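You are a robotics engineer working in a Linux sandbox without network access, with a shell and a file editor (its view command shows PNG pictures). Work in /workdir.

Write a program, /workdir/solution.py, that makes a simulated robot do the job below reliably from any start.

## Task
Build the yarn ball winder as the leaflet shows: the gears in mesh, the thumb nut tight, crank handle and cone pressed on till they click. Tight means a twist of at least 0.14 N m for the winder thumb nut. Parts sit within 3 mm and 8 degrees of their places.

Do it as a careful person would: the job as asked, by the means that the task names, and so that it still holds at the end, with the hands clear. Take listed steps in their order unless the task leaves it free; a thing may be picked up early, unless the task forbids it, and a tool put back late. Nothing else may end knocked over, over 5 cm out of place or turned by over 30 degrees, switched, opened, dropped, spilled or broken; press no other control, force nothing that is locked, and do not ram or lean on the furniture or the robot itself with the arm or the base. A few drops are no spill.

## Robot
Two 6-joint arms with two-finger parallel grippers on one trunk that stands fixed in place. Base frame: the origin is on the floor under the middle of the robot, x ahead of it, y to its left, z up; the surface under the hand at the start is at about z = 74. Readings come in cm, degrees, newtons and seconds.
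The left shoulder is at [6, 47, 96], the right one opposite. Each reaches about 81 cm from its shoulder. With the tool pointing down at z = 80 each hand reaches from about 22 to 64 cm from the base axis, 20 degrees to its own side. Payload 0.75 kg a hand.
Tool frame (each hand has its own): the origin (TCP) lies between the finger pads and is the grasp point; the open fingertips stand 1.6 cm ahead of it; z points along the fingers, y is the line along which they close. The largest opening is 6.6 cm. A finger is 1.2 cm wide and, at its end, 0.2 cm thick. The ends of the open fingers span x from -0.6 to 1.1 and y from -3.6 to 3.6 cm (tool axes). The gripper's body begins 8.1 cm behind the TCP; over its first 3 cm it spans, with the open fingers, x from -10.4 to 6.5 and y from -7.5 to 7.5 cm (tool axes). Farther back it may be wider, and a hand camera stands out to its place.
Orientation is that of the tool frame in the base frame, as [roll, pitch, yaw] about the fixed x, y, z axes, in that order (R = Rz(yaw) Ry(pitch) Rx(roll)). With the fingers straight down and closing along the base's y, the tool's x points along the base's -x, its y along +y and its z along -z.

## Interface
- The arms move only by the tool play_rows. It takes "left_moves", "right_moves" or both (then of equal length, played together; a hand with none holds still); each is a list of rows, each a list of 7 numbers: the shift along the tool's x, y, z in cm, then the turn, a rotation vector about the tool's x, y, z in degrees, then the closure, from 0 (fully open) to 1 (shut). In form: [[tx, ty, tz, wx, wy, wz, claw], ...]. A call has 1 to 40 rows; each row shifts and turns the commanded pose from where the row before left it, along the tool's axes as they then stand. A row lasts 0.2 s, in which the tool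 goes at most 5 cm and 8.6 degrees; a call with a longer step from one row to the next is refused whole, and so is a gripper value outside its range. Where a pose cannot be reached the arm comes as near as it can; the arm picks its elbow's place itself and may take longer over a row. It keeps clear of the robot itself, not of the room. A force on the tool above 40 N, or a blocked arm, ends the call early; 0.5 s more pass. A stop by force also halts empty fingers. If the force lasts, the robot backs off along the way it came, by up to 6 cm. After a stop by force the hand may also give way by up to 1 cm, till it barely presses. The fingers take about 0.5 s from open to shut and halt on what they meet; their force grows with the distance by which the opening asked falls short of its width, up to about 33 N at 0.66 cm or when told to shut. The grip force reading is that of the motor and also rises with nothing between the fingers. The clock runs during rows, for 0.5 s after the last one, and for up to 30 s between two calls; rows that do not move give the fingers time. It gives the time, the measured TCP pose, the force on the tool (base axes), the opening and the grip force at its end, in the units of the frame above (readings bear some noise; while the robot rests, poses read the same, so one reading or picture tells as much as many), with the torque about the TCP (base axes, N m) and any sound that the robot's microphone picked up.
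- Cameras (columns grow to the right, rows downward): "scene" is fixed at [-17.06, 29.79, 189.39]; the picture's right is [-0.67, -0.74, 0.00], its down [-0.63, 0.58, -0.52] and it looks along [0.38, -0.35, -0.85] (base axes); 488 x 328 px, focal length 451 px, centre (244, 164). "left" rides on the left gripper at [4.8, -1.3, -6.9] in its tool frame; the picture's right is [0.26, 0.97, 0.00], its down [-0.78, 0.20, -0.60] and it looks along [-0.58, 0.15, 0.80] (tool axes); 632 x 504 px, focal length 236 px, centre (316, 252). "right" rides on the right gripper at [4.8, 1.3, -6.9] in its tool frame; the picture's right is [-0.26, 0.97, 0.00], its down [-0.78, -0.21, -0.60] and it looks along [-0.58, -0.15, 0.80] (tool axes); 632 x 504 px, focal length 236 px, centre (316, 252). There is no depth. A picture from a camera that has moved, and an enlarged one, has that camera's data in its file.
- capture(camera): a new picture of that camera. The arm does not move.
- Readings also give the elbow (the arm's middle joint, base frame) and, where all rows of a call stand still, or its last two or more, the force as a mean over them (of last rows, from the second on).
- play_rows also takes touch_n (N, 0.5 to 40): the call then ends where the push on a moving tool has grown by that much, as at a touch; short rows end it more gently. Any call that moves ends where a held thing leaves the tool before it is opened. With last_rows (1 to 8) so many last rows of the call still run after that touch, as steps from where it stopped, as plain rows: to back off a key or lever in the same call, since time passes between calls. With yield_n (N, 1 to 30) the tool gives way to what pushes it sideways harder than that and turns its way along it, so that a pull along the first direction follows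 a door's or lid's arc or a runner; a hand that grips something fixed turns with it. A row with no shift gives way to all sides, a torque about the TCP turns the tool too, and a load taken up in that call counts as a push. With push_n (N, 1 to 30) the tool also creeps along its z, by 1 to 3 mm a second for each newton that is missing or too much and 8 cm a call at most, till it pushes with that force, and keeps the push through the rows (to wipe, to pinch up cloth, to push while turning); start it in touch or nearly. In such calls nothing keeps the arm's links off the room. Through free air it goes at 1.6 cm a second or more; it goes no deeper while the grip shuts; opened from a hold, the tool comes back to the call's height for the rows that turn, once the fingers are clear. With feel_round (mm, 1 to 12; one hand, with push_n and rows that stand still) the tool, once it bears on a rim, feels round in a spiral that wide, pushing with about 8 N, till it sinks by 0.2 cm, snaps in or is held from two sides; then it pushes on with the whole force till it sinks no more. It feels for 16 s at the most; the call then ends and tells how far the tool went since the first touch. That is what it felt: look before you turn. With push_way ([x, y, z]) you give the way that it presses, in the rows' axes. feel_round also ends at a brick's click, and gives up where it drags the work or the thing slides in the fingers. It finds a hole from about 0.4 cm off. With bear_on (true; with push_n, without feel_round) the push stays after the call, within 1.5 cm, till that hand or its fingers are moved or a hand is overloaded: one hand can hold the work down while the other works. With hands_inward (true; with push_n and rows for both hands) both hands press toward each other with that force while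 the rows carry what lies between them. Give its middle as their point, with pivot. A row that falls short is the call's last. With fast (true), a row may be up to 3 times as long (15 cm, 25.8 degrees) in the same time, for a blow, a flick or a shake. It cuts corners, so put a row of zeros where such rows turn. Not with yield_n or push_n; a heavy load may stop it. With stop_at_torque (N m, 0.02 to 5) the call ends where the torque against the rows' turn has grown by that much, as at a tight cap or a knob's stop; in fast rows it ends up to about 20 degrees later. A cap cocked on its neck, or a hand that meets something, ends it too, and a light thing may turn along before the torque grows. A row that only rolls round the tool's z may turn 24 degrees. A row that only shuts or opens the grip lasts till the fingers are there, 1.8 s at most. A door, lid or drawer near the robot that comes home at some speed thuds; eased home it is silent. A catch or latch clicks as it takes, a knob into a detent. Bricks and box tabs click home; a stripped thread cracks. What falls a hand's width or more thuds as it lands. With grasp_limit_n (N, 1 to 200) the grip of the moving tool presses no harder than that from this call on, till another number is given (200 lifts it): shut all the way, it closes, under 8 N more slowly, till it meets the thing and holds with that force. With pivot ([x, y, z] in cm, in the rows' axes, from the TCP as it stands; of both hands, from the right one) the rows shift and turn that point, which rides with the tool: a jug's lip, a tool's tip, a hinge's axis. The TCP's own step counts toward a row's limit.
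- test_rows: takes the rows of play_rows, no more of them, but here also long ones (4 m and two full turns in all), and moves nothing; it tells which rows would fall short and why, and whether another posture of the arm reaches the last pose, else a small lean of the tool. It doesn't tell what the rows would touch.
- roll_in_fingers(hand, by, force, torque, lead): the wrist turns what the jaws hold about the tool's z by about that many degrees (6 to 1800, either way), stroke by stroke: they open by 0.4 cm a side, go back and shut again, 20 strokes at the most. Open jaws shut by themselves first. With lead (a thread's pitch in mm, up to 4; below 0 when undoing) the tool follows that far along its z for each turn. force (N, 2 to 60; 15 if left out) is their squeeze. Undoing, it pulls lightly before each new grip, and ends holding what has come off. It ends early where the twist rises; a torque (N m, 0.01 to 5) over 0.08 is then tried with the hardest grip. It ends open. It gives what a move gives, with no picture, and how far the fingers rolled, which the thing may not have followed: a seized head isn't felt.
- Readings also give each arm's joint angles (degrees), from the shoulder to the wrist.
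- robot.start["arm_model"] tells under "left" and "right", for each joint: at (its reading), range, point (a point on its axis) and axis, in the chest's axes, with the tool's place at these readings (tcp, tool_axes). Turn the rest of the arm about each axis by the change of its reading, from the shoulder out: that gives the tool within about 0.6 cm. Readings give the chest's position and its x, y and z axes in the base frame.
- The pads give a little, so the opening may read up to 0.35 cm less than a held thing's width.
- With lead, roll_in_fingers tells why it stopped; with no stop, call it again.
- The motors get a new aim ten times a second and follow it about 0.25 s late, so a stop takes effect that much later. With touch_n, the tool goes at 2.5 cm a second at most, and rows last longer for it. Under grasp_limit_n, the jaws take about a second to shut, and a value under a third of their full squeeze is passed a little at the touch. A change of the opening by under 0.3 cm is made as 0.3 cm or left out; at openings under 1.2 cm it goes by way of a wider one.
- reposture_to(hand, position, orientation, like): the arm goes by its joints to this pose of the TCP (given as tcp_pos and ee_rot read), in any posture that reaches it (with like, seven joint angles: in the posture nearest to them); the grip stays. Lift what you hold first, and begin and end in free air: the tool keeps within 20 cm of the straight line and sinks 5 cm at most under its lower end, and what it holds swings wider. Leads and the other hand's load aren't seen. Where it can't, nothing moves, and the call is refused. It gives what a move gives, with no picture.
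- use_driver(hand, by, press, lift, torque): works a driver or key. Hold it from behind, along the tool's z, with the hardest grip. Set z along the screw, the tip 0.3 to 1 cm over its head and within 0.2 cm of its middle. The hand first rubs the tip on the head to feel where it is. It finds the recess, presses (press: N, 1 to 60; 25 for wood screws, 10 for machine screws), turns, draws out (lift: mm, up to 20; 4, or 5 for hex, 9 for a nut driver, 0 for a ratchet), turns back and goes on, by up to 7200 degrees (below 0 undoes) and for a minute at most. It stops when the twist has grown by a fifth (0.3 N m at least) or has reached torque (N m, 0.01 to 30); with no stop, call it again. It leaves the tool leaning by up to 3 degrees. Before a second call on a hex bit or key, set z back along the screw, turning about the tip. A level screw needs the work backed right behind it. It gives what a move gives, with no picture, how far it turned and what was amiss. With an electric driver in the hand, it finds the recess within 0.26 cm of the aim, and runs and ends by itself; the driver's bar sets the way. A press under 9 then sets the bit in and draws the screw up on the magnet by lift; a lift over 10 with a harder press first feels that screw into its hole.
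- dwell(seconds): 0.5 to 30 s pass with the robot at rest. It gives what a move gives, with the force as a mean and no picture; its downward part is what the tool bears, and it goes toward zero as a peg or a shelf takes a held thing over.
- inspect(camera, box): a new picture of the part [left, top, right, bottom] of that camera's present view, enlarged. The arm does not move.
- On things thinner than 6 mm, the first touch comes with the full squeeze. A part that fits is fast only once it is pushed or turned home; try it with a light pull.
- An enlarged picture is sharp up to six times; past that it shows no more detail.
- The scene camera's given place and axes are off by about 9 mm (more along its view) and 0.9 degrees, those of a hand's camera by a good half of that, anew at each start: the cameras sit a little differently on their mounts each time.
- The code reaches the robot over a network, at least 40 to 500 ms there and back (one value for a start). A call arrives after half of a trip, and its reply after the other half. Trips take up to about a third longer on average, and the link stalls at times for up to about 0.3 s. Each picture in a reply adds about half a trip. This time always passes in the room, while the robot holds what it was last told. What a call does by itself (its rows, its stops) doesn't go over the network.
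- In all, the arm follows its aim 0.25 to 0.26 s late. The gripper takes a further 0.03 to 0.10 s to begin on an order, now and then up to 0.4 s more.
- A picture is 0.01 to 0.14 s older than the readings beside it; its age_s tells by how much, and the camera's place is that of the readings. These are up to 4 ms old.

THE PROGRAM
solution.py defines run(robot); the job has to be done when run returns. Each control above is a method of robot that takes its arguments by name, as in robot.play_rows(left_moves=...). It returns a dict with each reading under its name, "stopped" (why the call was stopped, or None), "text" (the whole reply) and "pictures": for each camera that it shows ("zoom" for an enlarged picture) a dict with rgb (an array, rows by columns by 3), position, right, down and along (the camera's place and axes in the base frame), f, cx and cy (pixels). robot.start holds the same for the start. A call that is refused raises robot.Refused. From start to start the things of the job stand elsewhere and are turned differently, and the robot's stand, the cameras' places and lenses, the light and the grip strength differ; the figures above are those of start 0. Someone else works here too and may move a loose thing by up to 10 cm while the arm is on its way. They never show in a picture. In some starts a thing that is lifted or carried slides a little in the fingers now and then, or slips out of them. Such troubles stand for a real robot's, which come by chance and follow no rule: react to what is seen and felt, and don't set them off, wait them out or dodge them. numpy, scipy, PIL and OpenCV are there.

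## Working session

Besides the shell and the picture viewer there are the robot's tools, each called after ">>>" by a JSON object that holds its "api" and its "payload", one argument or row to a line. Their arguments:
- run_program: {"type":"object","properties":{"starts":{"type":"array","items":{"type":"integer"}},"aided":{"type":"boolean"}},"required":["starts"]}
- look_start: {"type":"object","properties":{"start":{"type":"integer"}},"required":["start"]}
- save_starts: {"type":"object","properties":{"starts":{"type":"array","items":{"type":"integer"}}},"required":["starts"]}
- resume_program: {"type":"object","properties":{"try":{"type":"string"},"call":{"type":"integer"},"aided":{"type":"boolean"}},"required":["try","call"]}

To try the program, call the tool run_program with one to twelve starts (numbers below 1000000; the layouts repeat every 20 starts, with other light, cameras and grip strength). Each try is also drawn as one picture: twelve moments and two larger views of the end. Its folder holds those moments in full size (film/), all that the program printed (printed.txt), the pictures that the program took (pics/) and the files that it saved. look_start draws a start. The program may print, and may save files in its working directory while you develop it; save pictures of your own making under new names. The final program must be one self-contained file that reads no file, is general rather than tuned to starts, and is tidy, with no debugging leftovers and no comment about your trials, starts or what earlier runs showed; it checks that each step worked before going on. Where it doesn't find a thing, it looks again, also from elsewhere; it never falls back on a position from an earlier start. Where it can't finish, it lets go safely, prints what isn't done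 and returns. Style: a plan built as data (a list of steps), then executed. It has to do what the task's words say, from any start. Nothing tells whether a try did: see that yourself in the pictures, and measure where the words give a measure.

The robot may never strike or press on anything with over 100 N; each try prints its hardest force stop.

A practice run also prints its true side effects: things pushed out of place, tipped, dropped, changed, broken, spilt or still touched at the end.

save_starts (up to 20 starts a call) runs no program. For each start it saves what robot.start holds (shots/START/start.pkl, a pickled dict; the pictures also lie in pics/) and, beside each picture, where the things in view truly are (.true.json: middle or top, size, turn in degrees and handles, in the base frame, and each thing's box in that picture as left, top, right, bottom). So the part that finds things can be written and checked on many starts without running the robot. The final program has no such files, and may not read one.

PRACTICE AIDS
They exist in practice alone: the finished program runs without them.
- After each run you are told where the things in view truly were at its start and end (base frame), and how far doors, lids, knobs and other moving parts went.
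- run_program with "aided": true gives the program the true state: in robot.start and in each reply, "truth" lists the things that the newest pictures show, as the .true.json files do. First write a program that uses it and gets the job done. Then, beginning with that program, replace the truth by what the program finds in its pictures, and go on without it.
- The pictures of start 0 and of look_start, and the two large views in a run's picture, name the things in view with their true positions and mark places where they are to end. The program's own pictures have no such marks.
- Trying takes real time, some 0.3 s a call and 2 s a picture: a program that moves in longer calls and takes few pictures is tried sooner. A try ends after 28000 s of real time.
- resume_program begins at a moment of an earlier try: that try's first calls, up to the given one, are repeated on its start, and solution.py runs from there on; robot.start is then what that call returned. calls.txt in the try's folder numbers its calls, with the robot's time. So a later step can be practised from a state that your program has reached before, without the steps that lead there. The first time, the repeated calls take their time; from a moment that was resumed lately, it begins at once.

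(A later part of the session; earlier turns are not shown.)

>>> {"api": "run_program", "payload": {
  "starts": [2,3,4,5,6,7,8,9,10],
  "aided": true
}}

```text
start 2: the program ran to its end; ended at 118 s after 54 calls; force stops 0; side effects: none; picture: runs/012_start2/film.png
truly, at the start (base frame, cm): brass spacer middle [46.3, -21.6, 74.5], turned 99.0 degrees; brass spacer middle [27.9, -49.5, 74.5], turned -143.0 degrees; large gear middle [56.0, -39.2, 75.7], turned 60.0 degrees; small gear middle [29.9, 15.0, 76.0], turned 74.0 degrees; yarn guide middle [44.8, 7.9, 80.0], turned -89.0 degrees; winder thumb nut middle [28.1, -30.6, 74.6], turned -113.0 degrees; winding cone middle [39.6, -46.0, 76.6], turned 99.0 degrees; parts holder middle [44.9, 4.9, 75.6], turned -89.0 degrees; safety pin box middle [42.5, 24.0, 74.8], turned -97.0 degrees; leaflet middle [64.8, -4.6, 87.3], turned -76.0 degrees; teal mailer right inner wall middle [32.8, 32.7, 74.1], turned to 0.0 degrees (shut 90.0, open 0.0); teal mailer right wall top middle [32.8, 36.4, 74.1], turned to 0.0 degrees (shut 90.0, open 0.0); teal mailer right outer wall middle [32.8, 40.2, 74.1], turned to 0.0 degrees (shut 90.0, open 0.0); teal mailer right back ear middle [42.5, 41.1, 74.1], turned to 0.0 degrees (shut 90.0, open 0.0); teal mailer right front ear middle [23.1, 41.1, 74.1], turned to -0.0 degrees (shut 90.0, open 0.0)
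truly, at the end (base frame, cm): brass spacer middle [46.3, -21.6, 74.5], turned 99.0 degrees; brass spacer middle [27.9, -49.5, 74.5], turned -143.0 degrees; large gear middle [56.0, -39.2, 75.7], turned 60.0 degrees; small gear middle [29.9, 15.0, 76.0], turned 74.0 degrees; yarn guide middle [44.8, 7.9, 80.0], turned -89.0 degrees; winder thumb nut middle [28.1, -30.6, 74.6], turned -113.0 degrees; winding cone middle [39.6, -46.0, 76.6], turned 99.0 degrees; parts holder middle [44.9, 4.9, 75.6], turned -89.0 degrees; leaflet middle [64.8, -4.6, 87.3], turned -76.0 degrees; teal mailer right inner wall middle [32.8, 32.7, 74.1], turned to 0.0 degrees (shut 90.0, open 0.0); teal mailer right wall top middle [32.8, 36.4, 74.1], turned to 0.0 degrees (shut 90.0, open 0.0); teal mailer right outer wall middle [32.8, 40.2, 74.1], turned to 0.0 degrees (shut 90.0, open 0.0); teal mailer right front ear middle [23.1, 41.1, 74.1], turned to -0.0 degrees (shut 90.0, open 0.0); safety pin box middle [42.5, 24.0, 74.8], turned -97.0 degrees; teal mailer right back ear middle [42.5, 41.1, 74.1], turned to 0.0 degrees (shut 90.0, open 0.0); teal mailer front wall middle [23.0, 54.0, 74.1], turned to 0.0 degrees (shut 90.0, open 0.0)
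truly, parts that move: teal mailer right inner wall turns from 90 (shut) to 0 (open) degrees: 0 at the start, 0 to 0 on the way, 0 at the end; teal mailer right wall top turns from 90 (shut) to 0 (open) degrees: 0 at the start, 0 to 0 on the way, 0 at the end; teal mailer right outer wall turns from 90 (shut) to 0 (open) degrees: 0 at the start, 0 to 0 on the way, 0 at the end; teal mailer right back ear turns from 90 (shut) to 0 (open) degrees: 0 at the start, 0 to 0 on the way, 0 at the end; teal mailer right front ear turns from 90 (shut) to 0 (open) degrees: -0 at the start, -0 to -0 on the way, -0 at the end; teal mailer front wall turns from 90 (shut) to 0 (open) degrees: 0 at the start, 0 to 0 on the way, 0 at the end; teal mailer back wall turns from 90 (shut) to 0 (open) degrees: -0 at the start, -0 to -0 on the way, -0 at the end; teal mailer right lid wing turns from 90 (shut) to 0 (open) degrees: 0 at the start, 0 to 0 on the way, 0 at the end
base [ 37.63 -17.78  73.9 ] -90 11 cpu 55 real 326

start 3: the program ran to its end; ended at 134 s after 54 calls; force stops 0; side effects: none; picture: runs/012_start3/film.png
truly, at the start (base frame, cm): brass spacer middle [60.2, -27.2, 74.5], turned -73.0 degrees; brass spacer middle [59.8, -17.7, 74.5], turned 68.0 degrees; large gear middle [47.0, -38.7, 75.7], turned 89.0 degrees; small gear middle [58.7, -9.3, 76.0], turned -46.0 degrees; yarn guide middle [42.7, 13.6, 80.0], turned -88.0 degrees; winder thumb nut middle [29.9, -33.0, 74.6], turned -117.0 degrees; crank handle middle [54.2, 1.9, 74.9], turned 175.0 degrees; winding cone middle [35.6, -12.6, 76.6], turned -30.0 degrees; parts holder middle [42.8, 10.6, 75.6], turned -88.0 degrees; leaflet middle [74.9, -16.7, 87.3], turned -90.0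 degrees
truly, at the end (base frame, cm): brass spacer middle [60.2, -27.2, 74.5], turned -73.0 degrees; brass spacer middle [59.8, -17.7, 74.5], turned 68.0 degrees; large gear middle [47.0, -38.7, 75.7], turned 89.0 degrees; small gear middle [58.7, -9.3, 76.0], turned -46.0 degrees; yarn guide middle [42.7, 13.6, 80.0], turned -88.0 degrees; winder thumb nut middle [29.9, -33.0, 74.6], turned -117.0 degrees; crank handle middle [54.2, 1.9, 74.9], turned 175.0 degrees; winding cone middle [35.6, -12.6, 76.6], turned -30.0 degrees; parts holder middle [42.8, 10.6, 75.6], turned -88.0 degrees; teal mailer right front ear middle [33.1, 46.1, 74.1], turned to -0.0 degrees (shut 90.0, open 0.0); teal mailer right inner wall middle [42.8, 37.7, 74.1], turned to 0.0 degrees (shut 90.0, open 0.0); teal mailer right wall top middle [42.8, 41.4, 74.1], turned to 0.0 degrees (shut 90.0, open 0.0); leaflet middle [74.9, -16.7, 87.3], turned -90.0 degrees; teal mailer right outer wall middle [42.8, 45.2, 74.1], turned to 0.0 degrees (shut 90.0, open 0.0); safety pin box middle [52.5, 29.0, 74.8], turned -97.0 degrees; teal mailer front wall middle [33.0, 59.0, 74.1], turned to 0.0 degrees (shut 90.0, open 0.0)
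truly, parts that move: teal mailer right front ear turns from 90 (shut) to 0 (open) degrees: -0 at the start, -0 to -0 on the way, -0 at the end; teal mailer right inner wall turns from 90 (shut) to 0 (open) degrees: 0 at the start, 0 to 0 on the way, 0 at the end; teal mailer right wall top turns from 90 (shut) to 0 (open) degrees: 0 at the start, 0 to 0 on the way, 0 at the end; teal mailer right outer wall turns from 90 (shut) to 0 (open) degrees: 0 at the start, 0 to 0 on the way, 0 at the end; teal mailer front wall turns from 90 (shut) to 0 (open) degrees: 0 at the start, 0 to 0 on the way, 0 at the end; teal mailer right back ear turns from 90 (shut) to 0 (open) degrees: 0 at the start, 0 to 0 on the way, 0 at the end
base [ 47.65 -13.1   74.03] -91 11 cpu 53 real 340

start 4: the program ran to its end; ended at 119 s after 54 calls; force stops 0; side effects: none; picture: runs/012_start4/film.png
truly, at the start (base frame, cm): brass spacer middle [59.8, -3.2, 74.5], turned -4.0 degrees; brass spacer middle [34.2, -18.0, 74.5], turned 124.0 degrees; large gear middle [45.4, -41.0, 75.7], turned -172.0 degrees; small gear middle [31.2, -28.8, 76.0], turned -103.0 degrees; yarn guide middle [44.3, 11.2, 80.0], turned -112.0 degrees; winder thumb nut middle [58.7, -11.7, 74.6], turned -90.0 degrees; crank handle middle [30.9, -9.6, 74.9], turned -135.0 degrees; winding cone middle [58.1, -21.2, 76.6], turned 43.0 degrees; parts holder middle [43.2, 8.4, 75.6], turned -112.0 degrees; safety pin box middle [52.5, 24.0, 74.8], turned -97.0 degrees; teal mailer right inner wall middle [42.8, 32.7, 74.1], turned to 0.0 degrees (shut 90.0, open 0.0)
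truly, at the end (base frame, cm): brass spacer middle [59.8, -3.2, 74.5], turned -4.0 degrees; brass spacer middle [34.2, -18.0, 74.5], turned 124.0 degrees; large gear middle [45.4, -41.0, 75.7], turned -172.0 degrees; small gear middle [31.2, -28.8, 76.0], turned -103.0 degrees; yarn guide middle [44.3, 11.2, 80.0], turned -112.0 degrees; winder thumb nut middle [58.7, -11.7, 74.6], turned -90.0 degrees; crank handle middle [30.9, -9.6, 74.9], turned -135.0 degrees; winding cone middle [58.1, -21.2, 76.6], turned 43.0 degrees; teal mailer right front ear middle [33.1, 41.1, 74.1], turned to -0.0 degrees (shut 90.0, open 0.0); teal mailer right inner wall middle [42.8, 32.7, 74.1], turned to 0.0 degrees (shut 90.0, open 0.0); teal mailer right wall top middle [42.8, 36.4, 74.1], turned to 0.0 degrees (shut 90.0, open 0.0); teal mailer right outer wall middle [42.8, 40.2, 74.1], turned to 0.0 degrees (shut 90.0, open 0.0); parts holder middle [43.2, 8.4, 75.6], turned -112.0 degrees; teal mailer front wall middle [33.0, 54.0, 74.1], turned to 0.0 degrees (shut 90.0, open 0.0); leaflet middle [76.4, -6.6, 87.3], turned -89.0 degrees; teal mailer middle [42.8, 54.0, 74.1], turned -90.0 degrees
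truly, parts that move: teal mailer right inner wall turns from 90 (shut) to 0 (open) degrees: 0 at the start, 0 to 0 on the way, 0 at the end; teal mailer right front ear turns from 90 (shut) to 0 (open) degrees: -0 at the start, -0 to -0 on the way, -0 at the end; teal mailer right wall top turns from 90 (shut) to 0 (open) degrees: 0 at the start, 0 to 0 on the way, 0 at the end; teal mailer right outer wall turns from 90 (shut) to 0 (open) degrees: 0 at the start, 0 to 0 on the way, 0 at the end; teal mailer front wall turns from 90 (shut) to 0 (open) degrees: 0 at the start, 0 to 0 on the way, 0 at the end; teal mailer right back ear turns from 90 (shut) to 0 (open) degrees: 0 at the start, 0 to 0 on the way, 0 at the end
base [ 48.61 -18.    74.04] -90 11 cpu 51 real 306

start 5: the program ran to its end; ended at 131 s after 53 calls; force stops 0; side effects: none; picture: runs/012_start5/film.png
truly, at the start (base frame, cm): brass spacer middle [60.8, 8.7, 74.5], turned -8.0 degrees; brass spacer middle [44.7, -12.2, 74.5], turned 142.0 degrees; large gear middle [55.4, -37.4, 75.7], turned -36.0 degrees; small gear middle [68.0, -9.3, 76.0], turned 18.0 degrees; yarn guide middle [48.7, 13.2, 80.0], turned -80.0 degrees; winder thumb nut middle [40.3, 0.3, 74.6], turned 43.0 degrees; crank handle middle [44.3, -16.5, 74.9], turned 150.0 degrees; winding cone middle [37.9, -29.6, 76.6], turned -128.0 degrees; parts holder middle [49.3, 10.3, 75.6], turned -80.0 degrees; safety pin box middle [57.5, 29.0, 74.8], turned -97.0 degrees; teal mailer right inner wall middle [47.8, 37.7, 74.1], turned to 0.0 degrees (shut 90.0, open 0.0)
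truly, at the end (base frame, cm): brass spacer middle [60.8, 8.7, 74.5], turned -8.0 degrees; brass spacer middle [44.7, -12.2, 74.5], turned 142.0 degrees; large gear middle [55.4, -37.4, 75.7], turned -36.0 degrees; small gear middle [68.0, -9.3, 76.0], turned 18.0 degrees; yarn guide middle [48.7, 13.2, 80.0], turned -80.0 degrees; winder thumb nut middle [40.3, 0.3, 74.6], turned 43.0 degrees; crank handle middle [44.3, -16.5, 74.9], turned 150.0 degrees; winding cone middle [37.9, -29.6, 76.6], turned -128.0 degrees; parts holder middle [49.3, 10.3, 75.6], turned -80.0 degrees; teal mailer right front ear middle [38.1, 46.1, 74.1], turned to -0.0 degrees (shut 90.0, open 0.0); leaflet middle [85.3, -14.1, 87.3], turned -90.0 degrees; teal mailer right inner wall middle [47.8, 37.7, 74.1], turned to 0.0 degrees (shut 90.0, open 0.0); teal mailer right wall top middle [47.8, 41.4, 74.1], turned to 0.0 degrees (shut 90.0, open 0.0); teal mailer right outer wall middle [47.8, 45.2, 74.1], turned to 0.0 degrees (shut 90.0, open 0.0); teal mailer front wall middle [38.0, 59.0, 74.1], turned to 0.0 degrees (shut 90.0, open 0.0); safety pin box middle [57.5, 29.0, 74.8], turned -97.0 degrees
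truly, parts that move: teal mailer right inner wall turns from 90 (shut) to 0 (open) degrees: 0 at the start, 0 to 0 on the way, 0 at the end; teal mailer right front ear turns from 90 (shut) to 0 (open) degrees: -0 at the start, -0 to -0 on the way, -0 at the end; teal mailer right wall top turns from 90 (shut) to 0 (open) degrees: 0 at the start, 0 to 0 on the way, 0 at the end; teal mailer right outer wall turns from 90 (shut) to 0 (open) degrees: 0 at the start, 0 to 0 on the way, 0 at the end; teal mailer front wall turns from 90 (shut) to 0 (open) degrees: 0 at the start, 0 to 0 on the way, 0 at the end
base [ 53.65 -12.44  74.02] -90 11 cpu 56 real 327

start 6: the program ran to its end; ended at 123 s after 53 calls; force stops 0; side effects: none; picture: runs/012_start6/film.png
truly, at the start (base frame, cm): brass spacer middle [31.0, -32.4, 74.5], turned -143.0 degrees; brass spacer middle [39.3, 19.5, 74.5], turned 138.0 degrees; large gear middle [52.8, -33.2, 75.7], turned -21.0 degrees; small gear middle [35.5, 6.0, 76.0], turned 47.0 degrees; yarn guide middle [50.5, 12.3, 80.0], turned -87.0 degrees; winder thumb nut middle [51.7, -3.5, 74.6], turned 12.0 degrees; crank handle middle [34.7, -11.6, 74.9], turned -153.0 degrees; winding cone middle [32.7, -42.6, 76.6], turned -56.0 degrees; parts holder middle [50.6, 9.3, 75.6], turned -87.0 degrees; safety pin box middle [47.5, 29.0, 74.8], turned -97.0 degrees; leaflet middle [73.2, -13.0, 87.3], turned -90.0 degrees; teal mailer right inner wall middle [37.8, 37.7, 74.1], turned to 0.0 degrees (shut 90.0, open 0.0)
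truly, at the end (base frame, cm): brass spacer middle [31.0, -32.4, 74.5], turned -143.0 degrees; brass spacer middle [39.3, 19.5, 74.5], turned 138.0 degrees; large gear middle [52.8, -33.2, 75.7], turned -21.0 degrees; small gear middle [35.5, 6.0, 76.0], turned 47.0 degrees; yarn guide middle [50.5, 12.3, 80.0], turned -87.0 degrees; winder thumb nut middle [51.7, -3.5, 74.6], turned 12.0 degrees; crank handle middle [34.7, -11.6, 74.9], turned -153.0 degrees; winding cone middle [32.7, -42.6, 76.6], turned -56.0 degrees; teal mailer right inner wall middle [37.8, 37.7, 74.1], turned to 0.0 degrees (shut 90.0, open 0.0); teal mailer right front ear middle [28.1, 46.1, 74.1], turned to -0.0 degrees (shut 90.0, open 0.0); teal mailer right wall top middle [37.8, 41.4, 74.1], turned to 0.0 degrees (shut 90.0, open 0.0); teal mailer right outer wall middle [37.8, 45.2, 74.1], turned to 0.0 degrees (shut 90.0, open 0.0); leaflet middle [73.2, -13.0, 87.3], turned -90.0 degrees; parts holder middle [50.6, 9.3, 75.6], turned -87.0 degrees; safety pin box middle [47.5, 29.0, 74.8], turned -97.0 degrees; teal mailer right back ear middle [47.5, 46.1, 74.1], turned to 0.0 degrees (shut 90.0, open 0.0)
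truly, parts that move: teal mailer right inner wall turns from 90 (shut) to 0 (open) degrees: 0 at the start, 0 to 0 on the way, 0 at the end; teal mailer right front ear turns from 90 (shut) to 0 (open) degrees: -0 at the start, -0 to -0 on the way, -0 at the end; teal mailer right wall top turns from 90 (shut) to 0 (open) degrees: 0 at the start, 0 to 0 on the way, 0 at the end; teal mailer right outer wall turns from 90 (shut) to 0 (open) degrees: 0 at the start, 0 to 0 on the way, 0 at the end; teal mailer right back ear turns from 90 (shut) to 0 (open) degrees: 0 at the start, 0 to 0 on the way, 0 at the end; teal mailer front wall turns from 90 (shut) to 0 (open) degrees: 0 at the start, 0 to 0 on the way, 0 at the end
base [ 43.47 -12.34  73.98] -90 11 cpu 54 real 318

start 7: the program ran to its end; ended at 97 s after 53 calls; force stops 0; side effects: none; picture: runs/012_start7/film.png
truly, at the start (base frame, cm): brass spacer middle [31.4, -1.6, 74.5], turned 156.0 degrees; brass spacer middle [42.2, 3.4, 74.5], turned -109.0 degrees; large gear middle [62.7, -33.3, 75.7], turned -92.0 degrees; small gear middle [41.7, 11.6, 76.0], turned 119.0 degrees; yarn guide middle [58.7, 15.3, 80.0], turned -79.0 degrees; winder thumb nut middle [47.9, -37.3, 74.6], turned 25.0 degrees; crank handle middle [58.5, -0.9, 74.9], turned -168.0 degrees; winding cone middle [45.2, -30.0, 76.6], turned -130.0 degrees; parts holder middle [59.3, 12.3, 75.6], turned -79.0 degrees
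truly, at the end (base frame, cm): brass spacer middle [31.4, -1.6, 74.5], turned 156.0 degrees; brass spacer middle [42.2, 3.4, 74.5], turned -109.0 degrees; large gear middle [62.7, -33.3, 75.7], turned -92.0 degrees; small gear middle [41.7, 11.6, 76.0], turned 119.0 degrees; yarn guide middle [58.7, 15.3, 80.0], turned -79.0 degrees; winder thumb nut middle [47.9, -37.3, 74.6], turned 25.0 degrees; crank handle middle [58.5, -0.9, 74.9], turned -168.0 degrees; winding cone middle [45.2, -30.0, 76.6], turned -130.0 degrees; teal mailer right front ear middle [33.1, 46.1, 74.1], turned to -0.0 degrees (shut 90.0, open 0.0); teal mailer right inner wall middle [42.8, 37.7, 74.1], turned to 0.0 degrees (shut 90.0, open 0.0); teal mailer right wall top middle [42.8, 41.4, 74.1], turned to 0.0 degrees (shut 90.0, open 0.0); leaflet middle [79.8, -3.1, 87.3], turned -90.0 degrees; teal mailer right outer wall middle [42.8, 45.2, 74.1], turned to 0.0 degrees (shut 90.0, open 0.0); parts holder middle [59.3, 12.3, 75.6], turned -79.0 degrees; safety pin box middle [52.5, 29.0, 74.8], turned -97.0 degrees; teal mailer front wall middle [33.0, 59.0, 74.1], turned to 0.0 degrees (shut 90.0, open 0.0)
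truly, parts that move: teal mailer right front ear turns from 90 (shut) to 0 (open) degrees: -0 at the start, -0 to -0 on the way, -0 at the end; teal mailer right inner wall turns from 90 (shut) to 0 (open) degrees: 0 at the start, 0 to 0 on the way, 0 at the end; teal mailer right wall top turns from 90 (shut) to 0 (open) degrees: 0 at the start, 0 to 0 on the way, 0 at the end; teal mailer right outer wall turns from 90 (shut) to 0 (open) degrees: 0 at the start, 0 to 0 on the way, 0 at the end; teal mailer front wall turns from 90 (shut) to 0 (open) degrees: 0 at the start, 0 to 0 on the way, 0 at the end; teal mailer right back ear turns from 90 (shut) to 0 (open) degrees: 0 at the start, 0 to 0 on the way, 0 at the end
base [ 48.06 -12.84  73.97] -91 11 cpu 46 real 186

start 8: the program ran to its end; ended at 119 s after 53 calls; force stops 0; side effects: none; picture: runs/012_start8/film.png
truly, at the start (base frame, cm): brass spacer middle [28.2, -26.9, 74.5], turned 57.0 degrees; brass spacer middle [27.6, 6.3, 74.5], turned -172.0 degrees; large gear middle [54.9, -32.5, 75.7], turned -5.0 degrees; small gear middle [39.3, 2.5, 76.0], turned 67.0 degrees; yarn guide middle [54.0, 1.8, 80.0], turned -77.0 degrees; winder thumb nut middle [34.2, -23.7, 74.6], turned 176.0 degrees; crank handle middle [54.2, 18.0, 74.9], turned -5.0 degrees; winding cone middle [30.5, -48.0, 76.6], turned -105.0 degrees; parts holder middle [54.7, -1.1, 75.6], turned -77.0 degrees; safety pin box middle [47.5, 24.0, 74.8], turned -97.0 degrees; teal mailer right inner wall middle [37.8, 32.7, 74.1], turned to 0.0 degrees (shut 90.0, open 0.0); teal mailer right wall top middle [37.8, 36.4, 74.1], turned to 0.0 degrees (shut 90.0, open 0.0); teal mailer right outer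 wall middle [37.8, 40.2, 74.1], turned to 0.0 degrees (shut 90.0, open 0.0); teal mailer right front ear middle [28.1, 41.1, 74.1], turned to -0.0 degrees (shut 90.0, open 0.0)
truly, at the end (base frame, cm): brass spacer middle [27.6, 6.3, 74.5], turned -172.0 degrees; large gear middle [54.9, -32.5, 75.7], turned -5.0 degrees; small gear middle [39.3, 2.5, 76.0], turned 67.0 degrees; yarn guide middle [54.0, 1.8, 80.0], turned -77.0 degrees; winder thumb nut middle [34.2, -23.7, 74.6], turned 176.0 degrees; crank handle middle [54.2, 18.0, 74.9], turned -5.0 degrees; winding cone middle [30.5, -48.0, 76.6], turned -105.0 degrees; teal mailer right front ear middle [28.1, 41.1, 74.1], turned to -0.0 degrees (shut 90.0, open 0.0); teal mailer right inner wall middle [37.8, 32.7, 74.1], turned to 0.0 degrees (shut 90.0, open 0.0); teal mailer right wall top middle [37.8, 36.4, 74.1], turned to 0.0 degrees (shut 90.0, open 0.0); parts holder middle [54.7, -1.1, 75.6], turned -77.0 degrees; teal mailer right outer wall middle [37.8, 40.2, 74.1], turned to 0.0 degrees (shut 90.0, open 0.0); teal mailer front wall middle [28.0, 54.0, 74.1], turned to 0.0 degrees (shut 90.0, open 0.0); safety pin box middle [47.5, 24.0, 74.8], turned -97.0 degrees; teal mailer right back ear middle [47.5, 41.1, 74.1], turned to 0.0 degrees (shut 90.0, open 0.0); teal mailer middle [37.8, 54.0, 74.1], turned -90.0 degrees
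truly, parts that move: teal mailer right inner wall turns from 90 (shut) to 0 (open) degrees: 0 at the start, 0 to 0 on the way, 0 at the end; teal mailer right wall top turns from 90 (shut) to 0 (open) degrees: 0 at the start, 0 to 0 on the way, 0 at the end; teal mailer right outer wall turns from 90 (shut) to 0 (open) degrees: 0 at the start, 0 to 0 on the way, 0 at the end; teal mailer right front ear turns from 90 (shut) to 0 (open) degrees: -0 at the start, -0 to -0 on the way, -0 at the end; teal mailer front wall turns from 90 (shut) to 0 (open) degrees: 0 at the start, 0 to 0 on the way, 0 at the end; teal mailer right back ear turns from 90 (shut) to 0 (open) degrees: 0 at the start, 0 to 0 on the way, 0 at the end; teal mailer right lid wing turns from 90 (shut) to 0 (open) degrees: 0 at the start, 0 to 0 on the way, 0 at the end
base [ 43.42 -17.79  74.02] -90 11 cpu 54 real 310

start 9: the program ran to its end; ended at 184 s after 81 calls; force stops 0; side effects: none; picture: runs/012_start9/film.png
truly, at the start (base frame, cm): brass spacer middle [61.6, 15.4, 74.5], turned 43.0 degrees; brass spacer middle [41.6, -5.0, 74.5], turned -46.0 degrees; large gear middle [55.9, -32.6, 75.7], turned 103.0 degrees; small gear middle [31.9, 0.0, 76.0], turned 30.0 degrees; yarn guide middle [57.7, 6.0, 80.0], turned -69.0 degrees; winder thumb nut middle [57.1, -20.0, 74.6], turned -29.0 degrees; crank handle middle [42.4, -3.5, 75.5], turned -169.0 degrees; winding cone middle [36.7, -41.5, 76.6], turned -169.0 degrees; safety pin box middle [52.5, 29.0, 74.8], turned -97.0 degrees; teal mailer right inner wall middle [42.8, 37.7, 74.1], turned to 0.0 degrees (shut 90.0, open 0.0); parts holder middle [58.8, 3.2, 75.6], turned -69.0 degrees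; teal mailer right wall top middle [42.8, 41.4, 74.1], turned to 0.0 degrees (shut 90.0, open 0.0); teal mailer right front ear middle [33.1, 46.1, 74.1], turned to -0.0 degrees (shut 90.0, open 0.0); teal mailer right outer wall middle [42.8, 45.2, 74.1], turned to 0.0 degrees (shut 90.0, open 0.0)
truly, at the end (base frame, cm): brass spacer middle [61.6, 15.4, 74.5], turned 43.0 degrees; brass spacer middle [41.6, -5.0, 74.5], turned -46.0 degrees; large gear middle [55.9, -32.6, 75.7], turned 103.0 degrees; small gear middle [31.9, 0.0, 76.0], turned 30.0 degrees; yarn guide middle [57.7, 6.0, 80.0], turned -69.0 degrees; winder thumb nut middle [57.1, -20.0, 74.6], turned -29.0 degrees; crank handle middle [42.4, -3.5, 75.5], turned -169.0 degrees; winding cone middle [36.7, -41.5, 76.6], turned -169.0 degrees; parts holder middle [58.8, 3.2, 75.6], turned -69.0 degrees; safety pin box middle [52.5, 29.0, 74.8], turned -97.0 degrees
truly, parts that move: teal mailer right inner wall turns from 90 (shut) to 0 (open) degrees: 0 at the start, 0 to 0 on the way, 0 at the end; teal mailer right wall top turns from 90 (shut) to 0 (open) degrees: 0 at the start, 0 to 0 on the way, 0 at the end; teal mailer right front ear turns from 90 (shut) to 0 (open) degrees: -0 at the start, -0 to -0 on the way, -0 at the end; teal mailer right outer wall turns from 90 (shut) to 0 (open) degrees: 0 at the start, 0 to 0 on the way, 0 at the end; teal mailer front wall turns from 90 (shut) to 0 (open) degrees: 0 at the start, 0 to 0 on the way, 0 at the end; teal mailer right back ear turns from 90 (shut) to 0 (open) degrees: 0 at the start, 0 to 0 on the way, 0 at the end
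base [ 48.71 -12.26  74.01] -90 11 cpu 78 real 380

start 10: the program ran to its end; ended at 136 s after 53 calls; force stops 0; side effects: none; picture: runs/012_start10/film.png
truly, at the start (base frame, cm): brass spacer middle [29.7, -38.6, 74.5], turned 87.0 degrees; brass spacer middle [25.9, -1.8, 74.5], turned -5.0 degrees; large gear middle [43.6, -44.3, 75.7], turned -57.0 degrees; small gear middle [50.0, -23.7, 76.0], turned -6.0 degrees; yarn guide middle [50.3, 8.4, 80.0], turned -110.0 degrees; winder thumb nut middle [28.1, -16.4, 74.6], turned 161.0 degrees; crank handle middle [48.3, -3.2, 74.9], turned -11.0 degrees; winding cone middle [23.8, -25.4, 76.5], turned 5.0 degrees; parts holder middle [49.2, 5.5, 75.6], turned -110.0 degrees; safety pin box middle [42.5, 24.0, 74.8], turned -97.0 degrees; leaflet middle [68.4, -18.7, 87.3], turned -90.0 degrees; teal mailer right inner wall middle [32.8, 32.7, 74.1], turned to 0.0 degrees (shut 90.0, open 0.0); teal mailer right wall top middle [32.8, 36.4, 74.1], turned to 0.0 degrees (shut 90.0, open 0.0)
truly, at the end (base frame, cm): brass spacer middle [29.7, -38.6, 74.5], turned 87.0 degrees; brass spacer middle [25.9, -1.8, 74.5], turned -5.0 degrees; large gear middle [43.6, -44.3, 75.7], turned -57.0 degrees; small gear middle [50.0, -23.7, 76.0], turned -6.0 degrees; yarn guide middle [50.3, 8.4, 80.0], turned -110.0 degrees; winder thumb nut middle [28.1, -16.4, 74.6], turned 161.0 degrees; crank handle middle [48.3, -3.2, 74.9], turned -11.0 degrees; winding cone middle [23.8, -25.4, 76.5], turned 5.0 degrees; parts holder middle [49.2, 5.5, 75.6], turned -110.0 degrees; leaflet middle [68.4, -18.7, 87.3], turned -90.0 degrees; teal mailer right inner wall middle [32.8, 32.7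, 74.1], turned to 0.0 degrees (shut 90.0, open 0.0); teal mailer right wall top middle [32.8, 36.4, 74.1], turned to 0.0 degrees (shut 90.0, open 0.0); teal mailer right front ear middle [23.1, 41.1, 74.1], turned to -0.0 degrees (shut 90.0, open 0.0); teal mailer right outer wall middle [32.8, 40.2, 74.1], turned to 0.0 degrees (shut 90.0, open 0.0); safety pin box middle [42.5, 24.0, 74.8], turned -97.0 degrees; teal mailer right back ear middle [42.5, 41.1, 74.1], turned to 0.0 degrees (shut 90.0, open 0.0)
truly, parts that move: teal mailer right inner wall turns from 90 (shut) to 0 (open) degrees: 0 at the start, 0 to 0 on the way, 0 at the end; teal mailer right wall top turns from 90 (shut) to 0 (open) degrees: 0 at the start, 0 to 0 on the way, 0 at the end; teal mailer right front ear turns from 90 (shut) to 0 (open) degrees: -0 at the start, -0 to -0 on the way, -0 at the end; teal mailer right outer wall turns from 90 (shut) to 0 (open) degrees: 0 at the start, 0 to 0 on the way, 0 at the end; teal mailer right back ear turns from 90 (shut) to 0 (open) degrees: 0 at the start, 0 to 0 on the way, 0 at the end; teal mailer front wall turns from 90 (shut) to 0 (open) degrees: 0 at the start, 0 to 0 on the way, 0 at the end; teal mailer right lid wing turns from 90 (shut) to 0 (open) degrees: 0 at the start, 0 to 0 on the way, 0 at the end
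base [ 38.64 -18.23  73.99] -91 11 cpu 53 real 318
```

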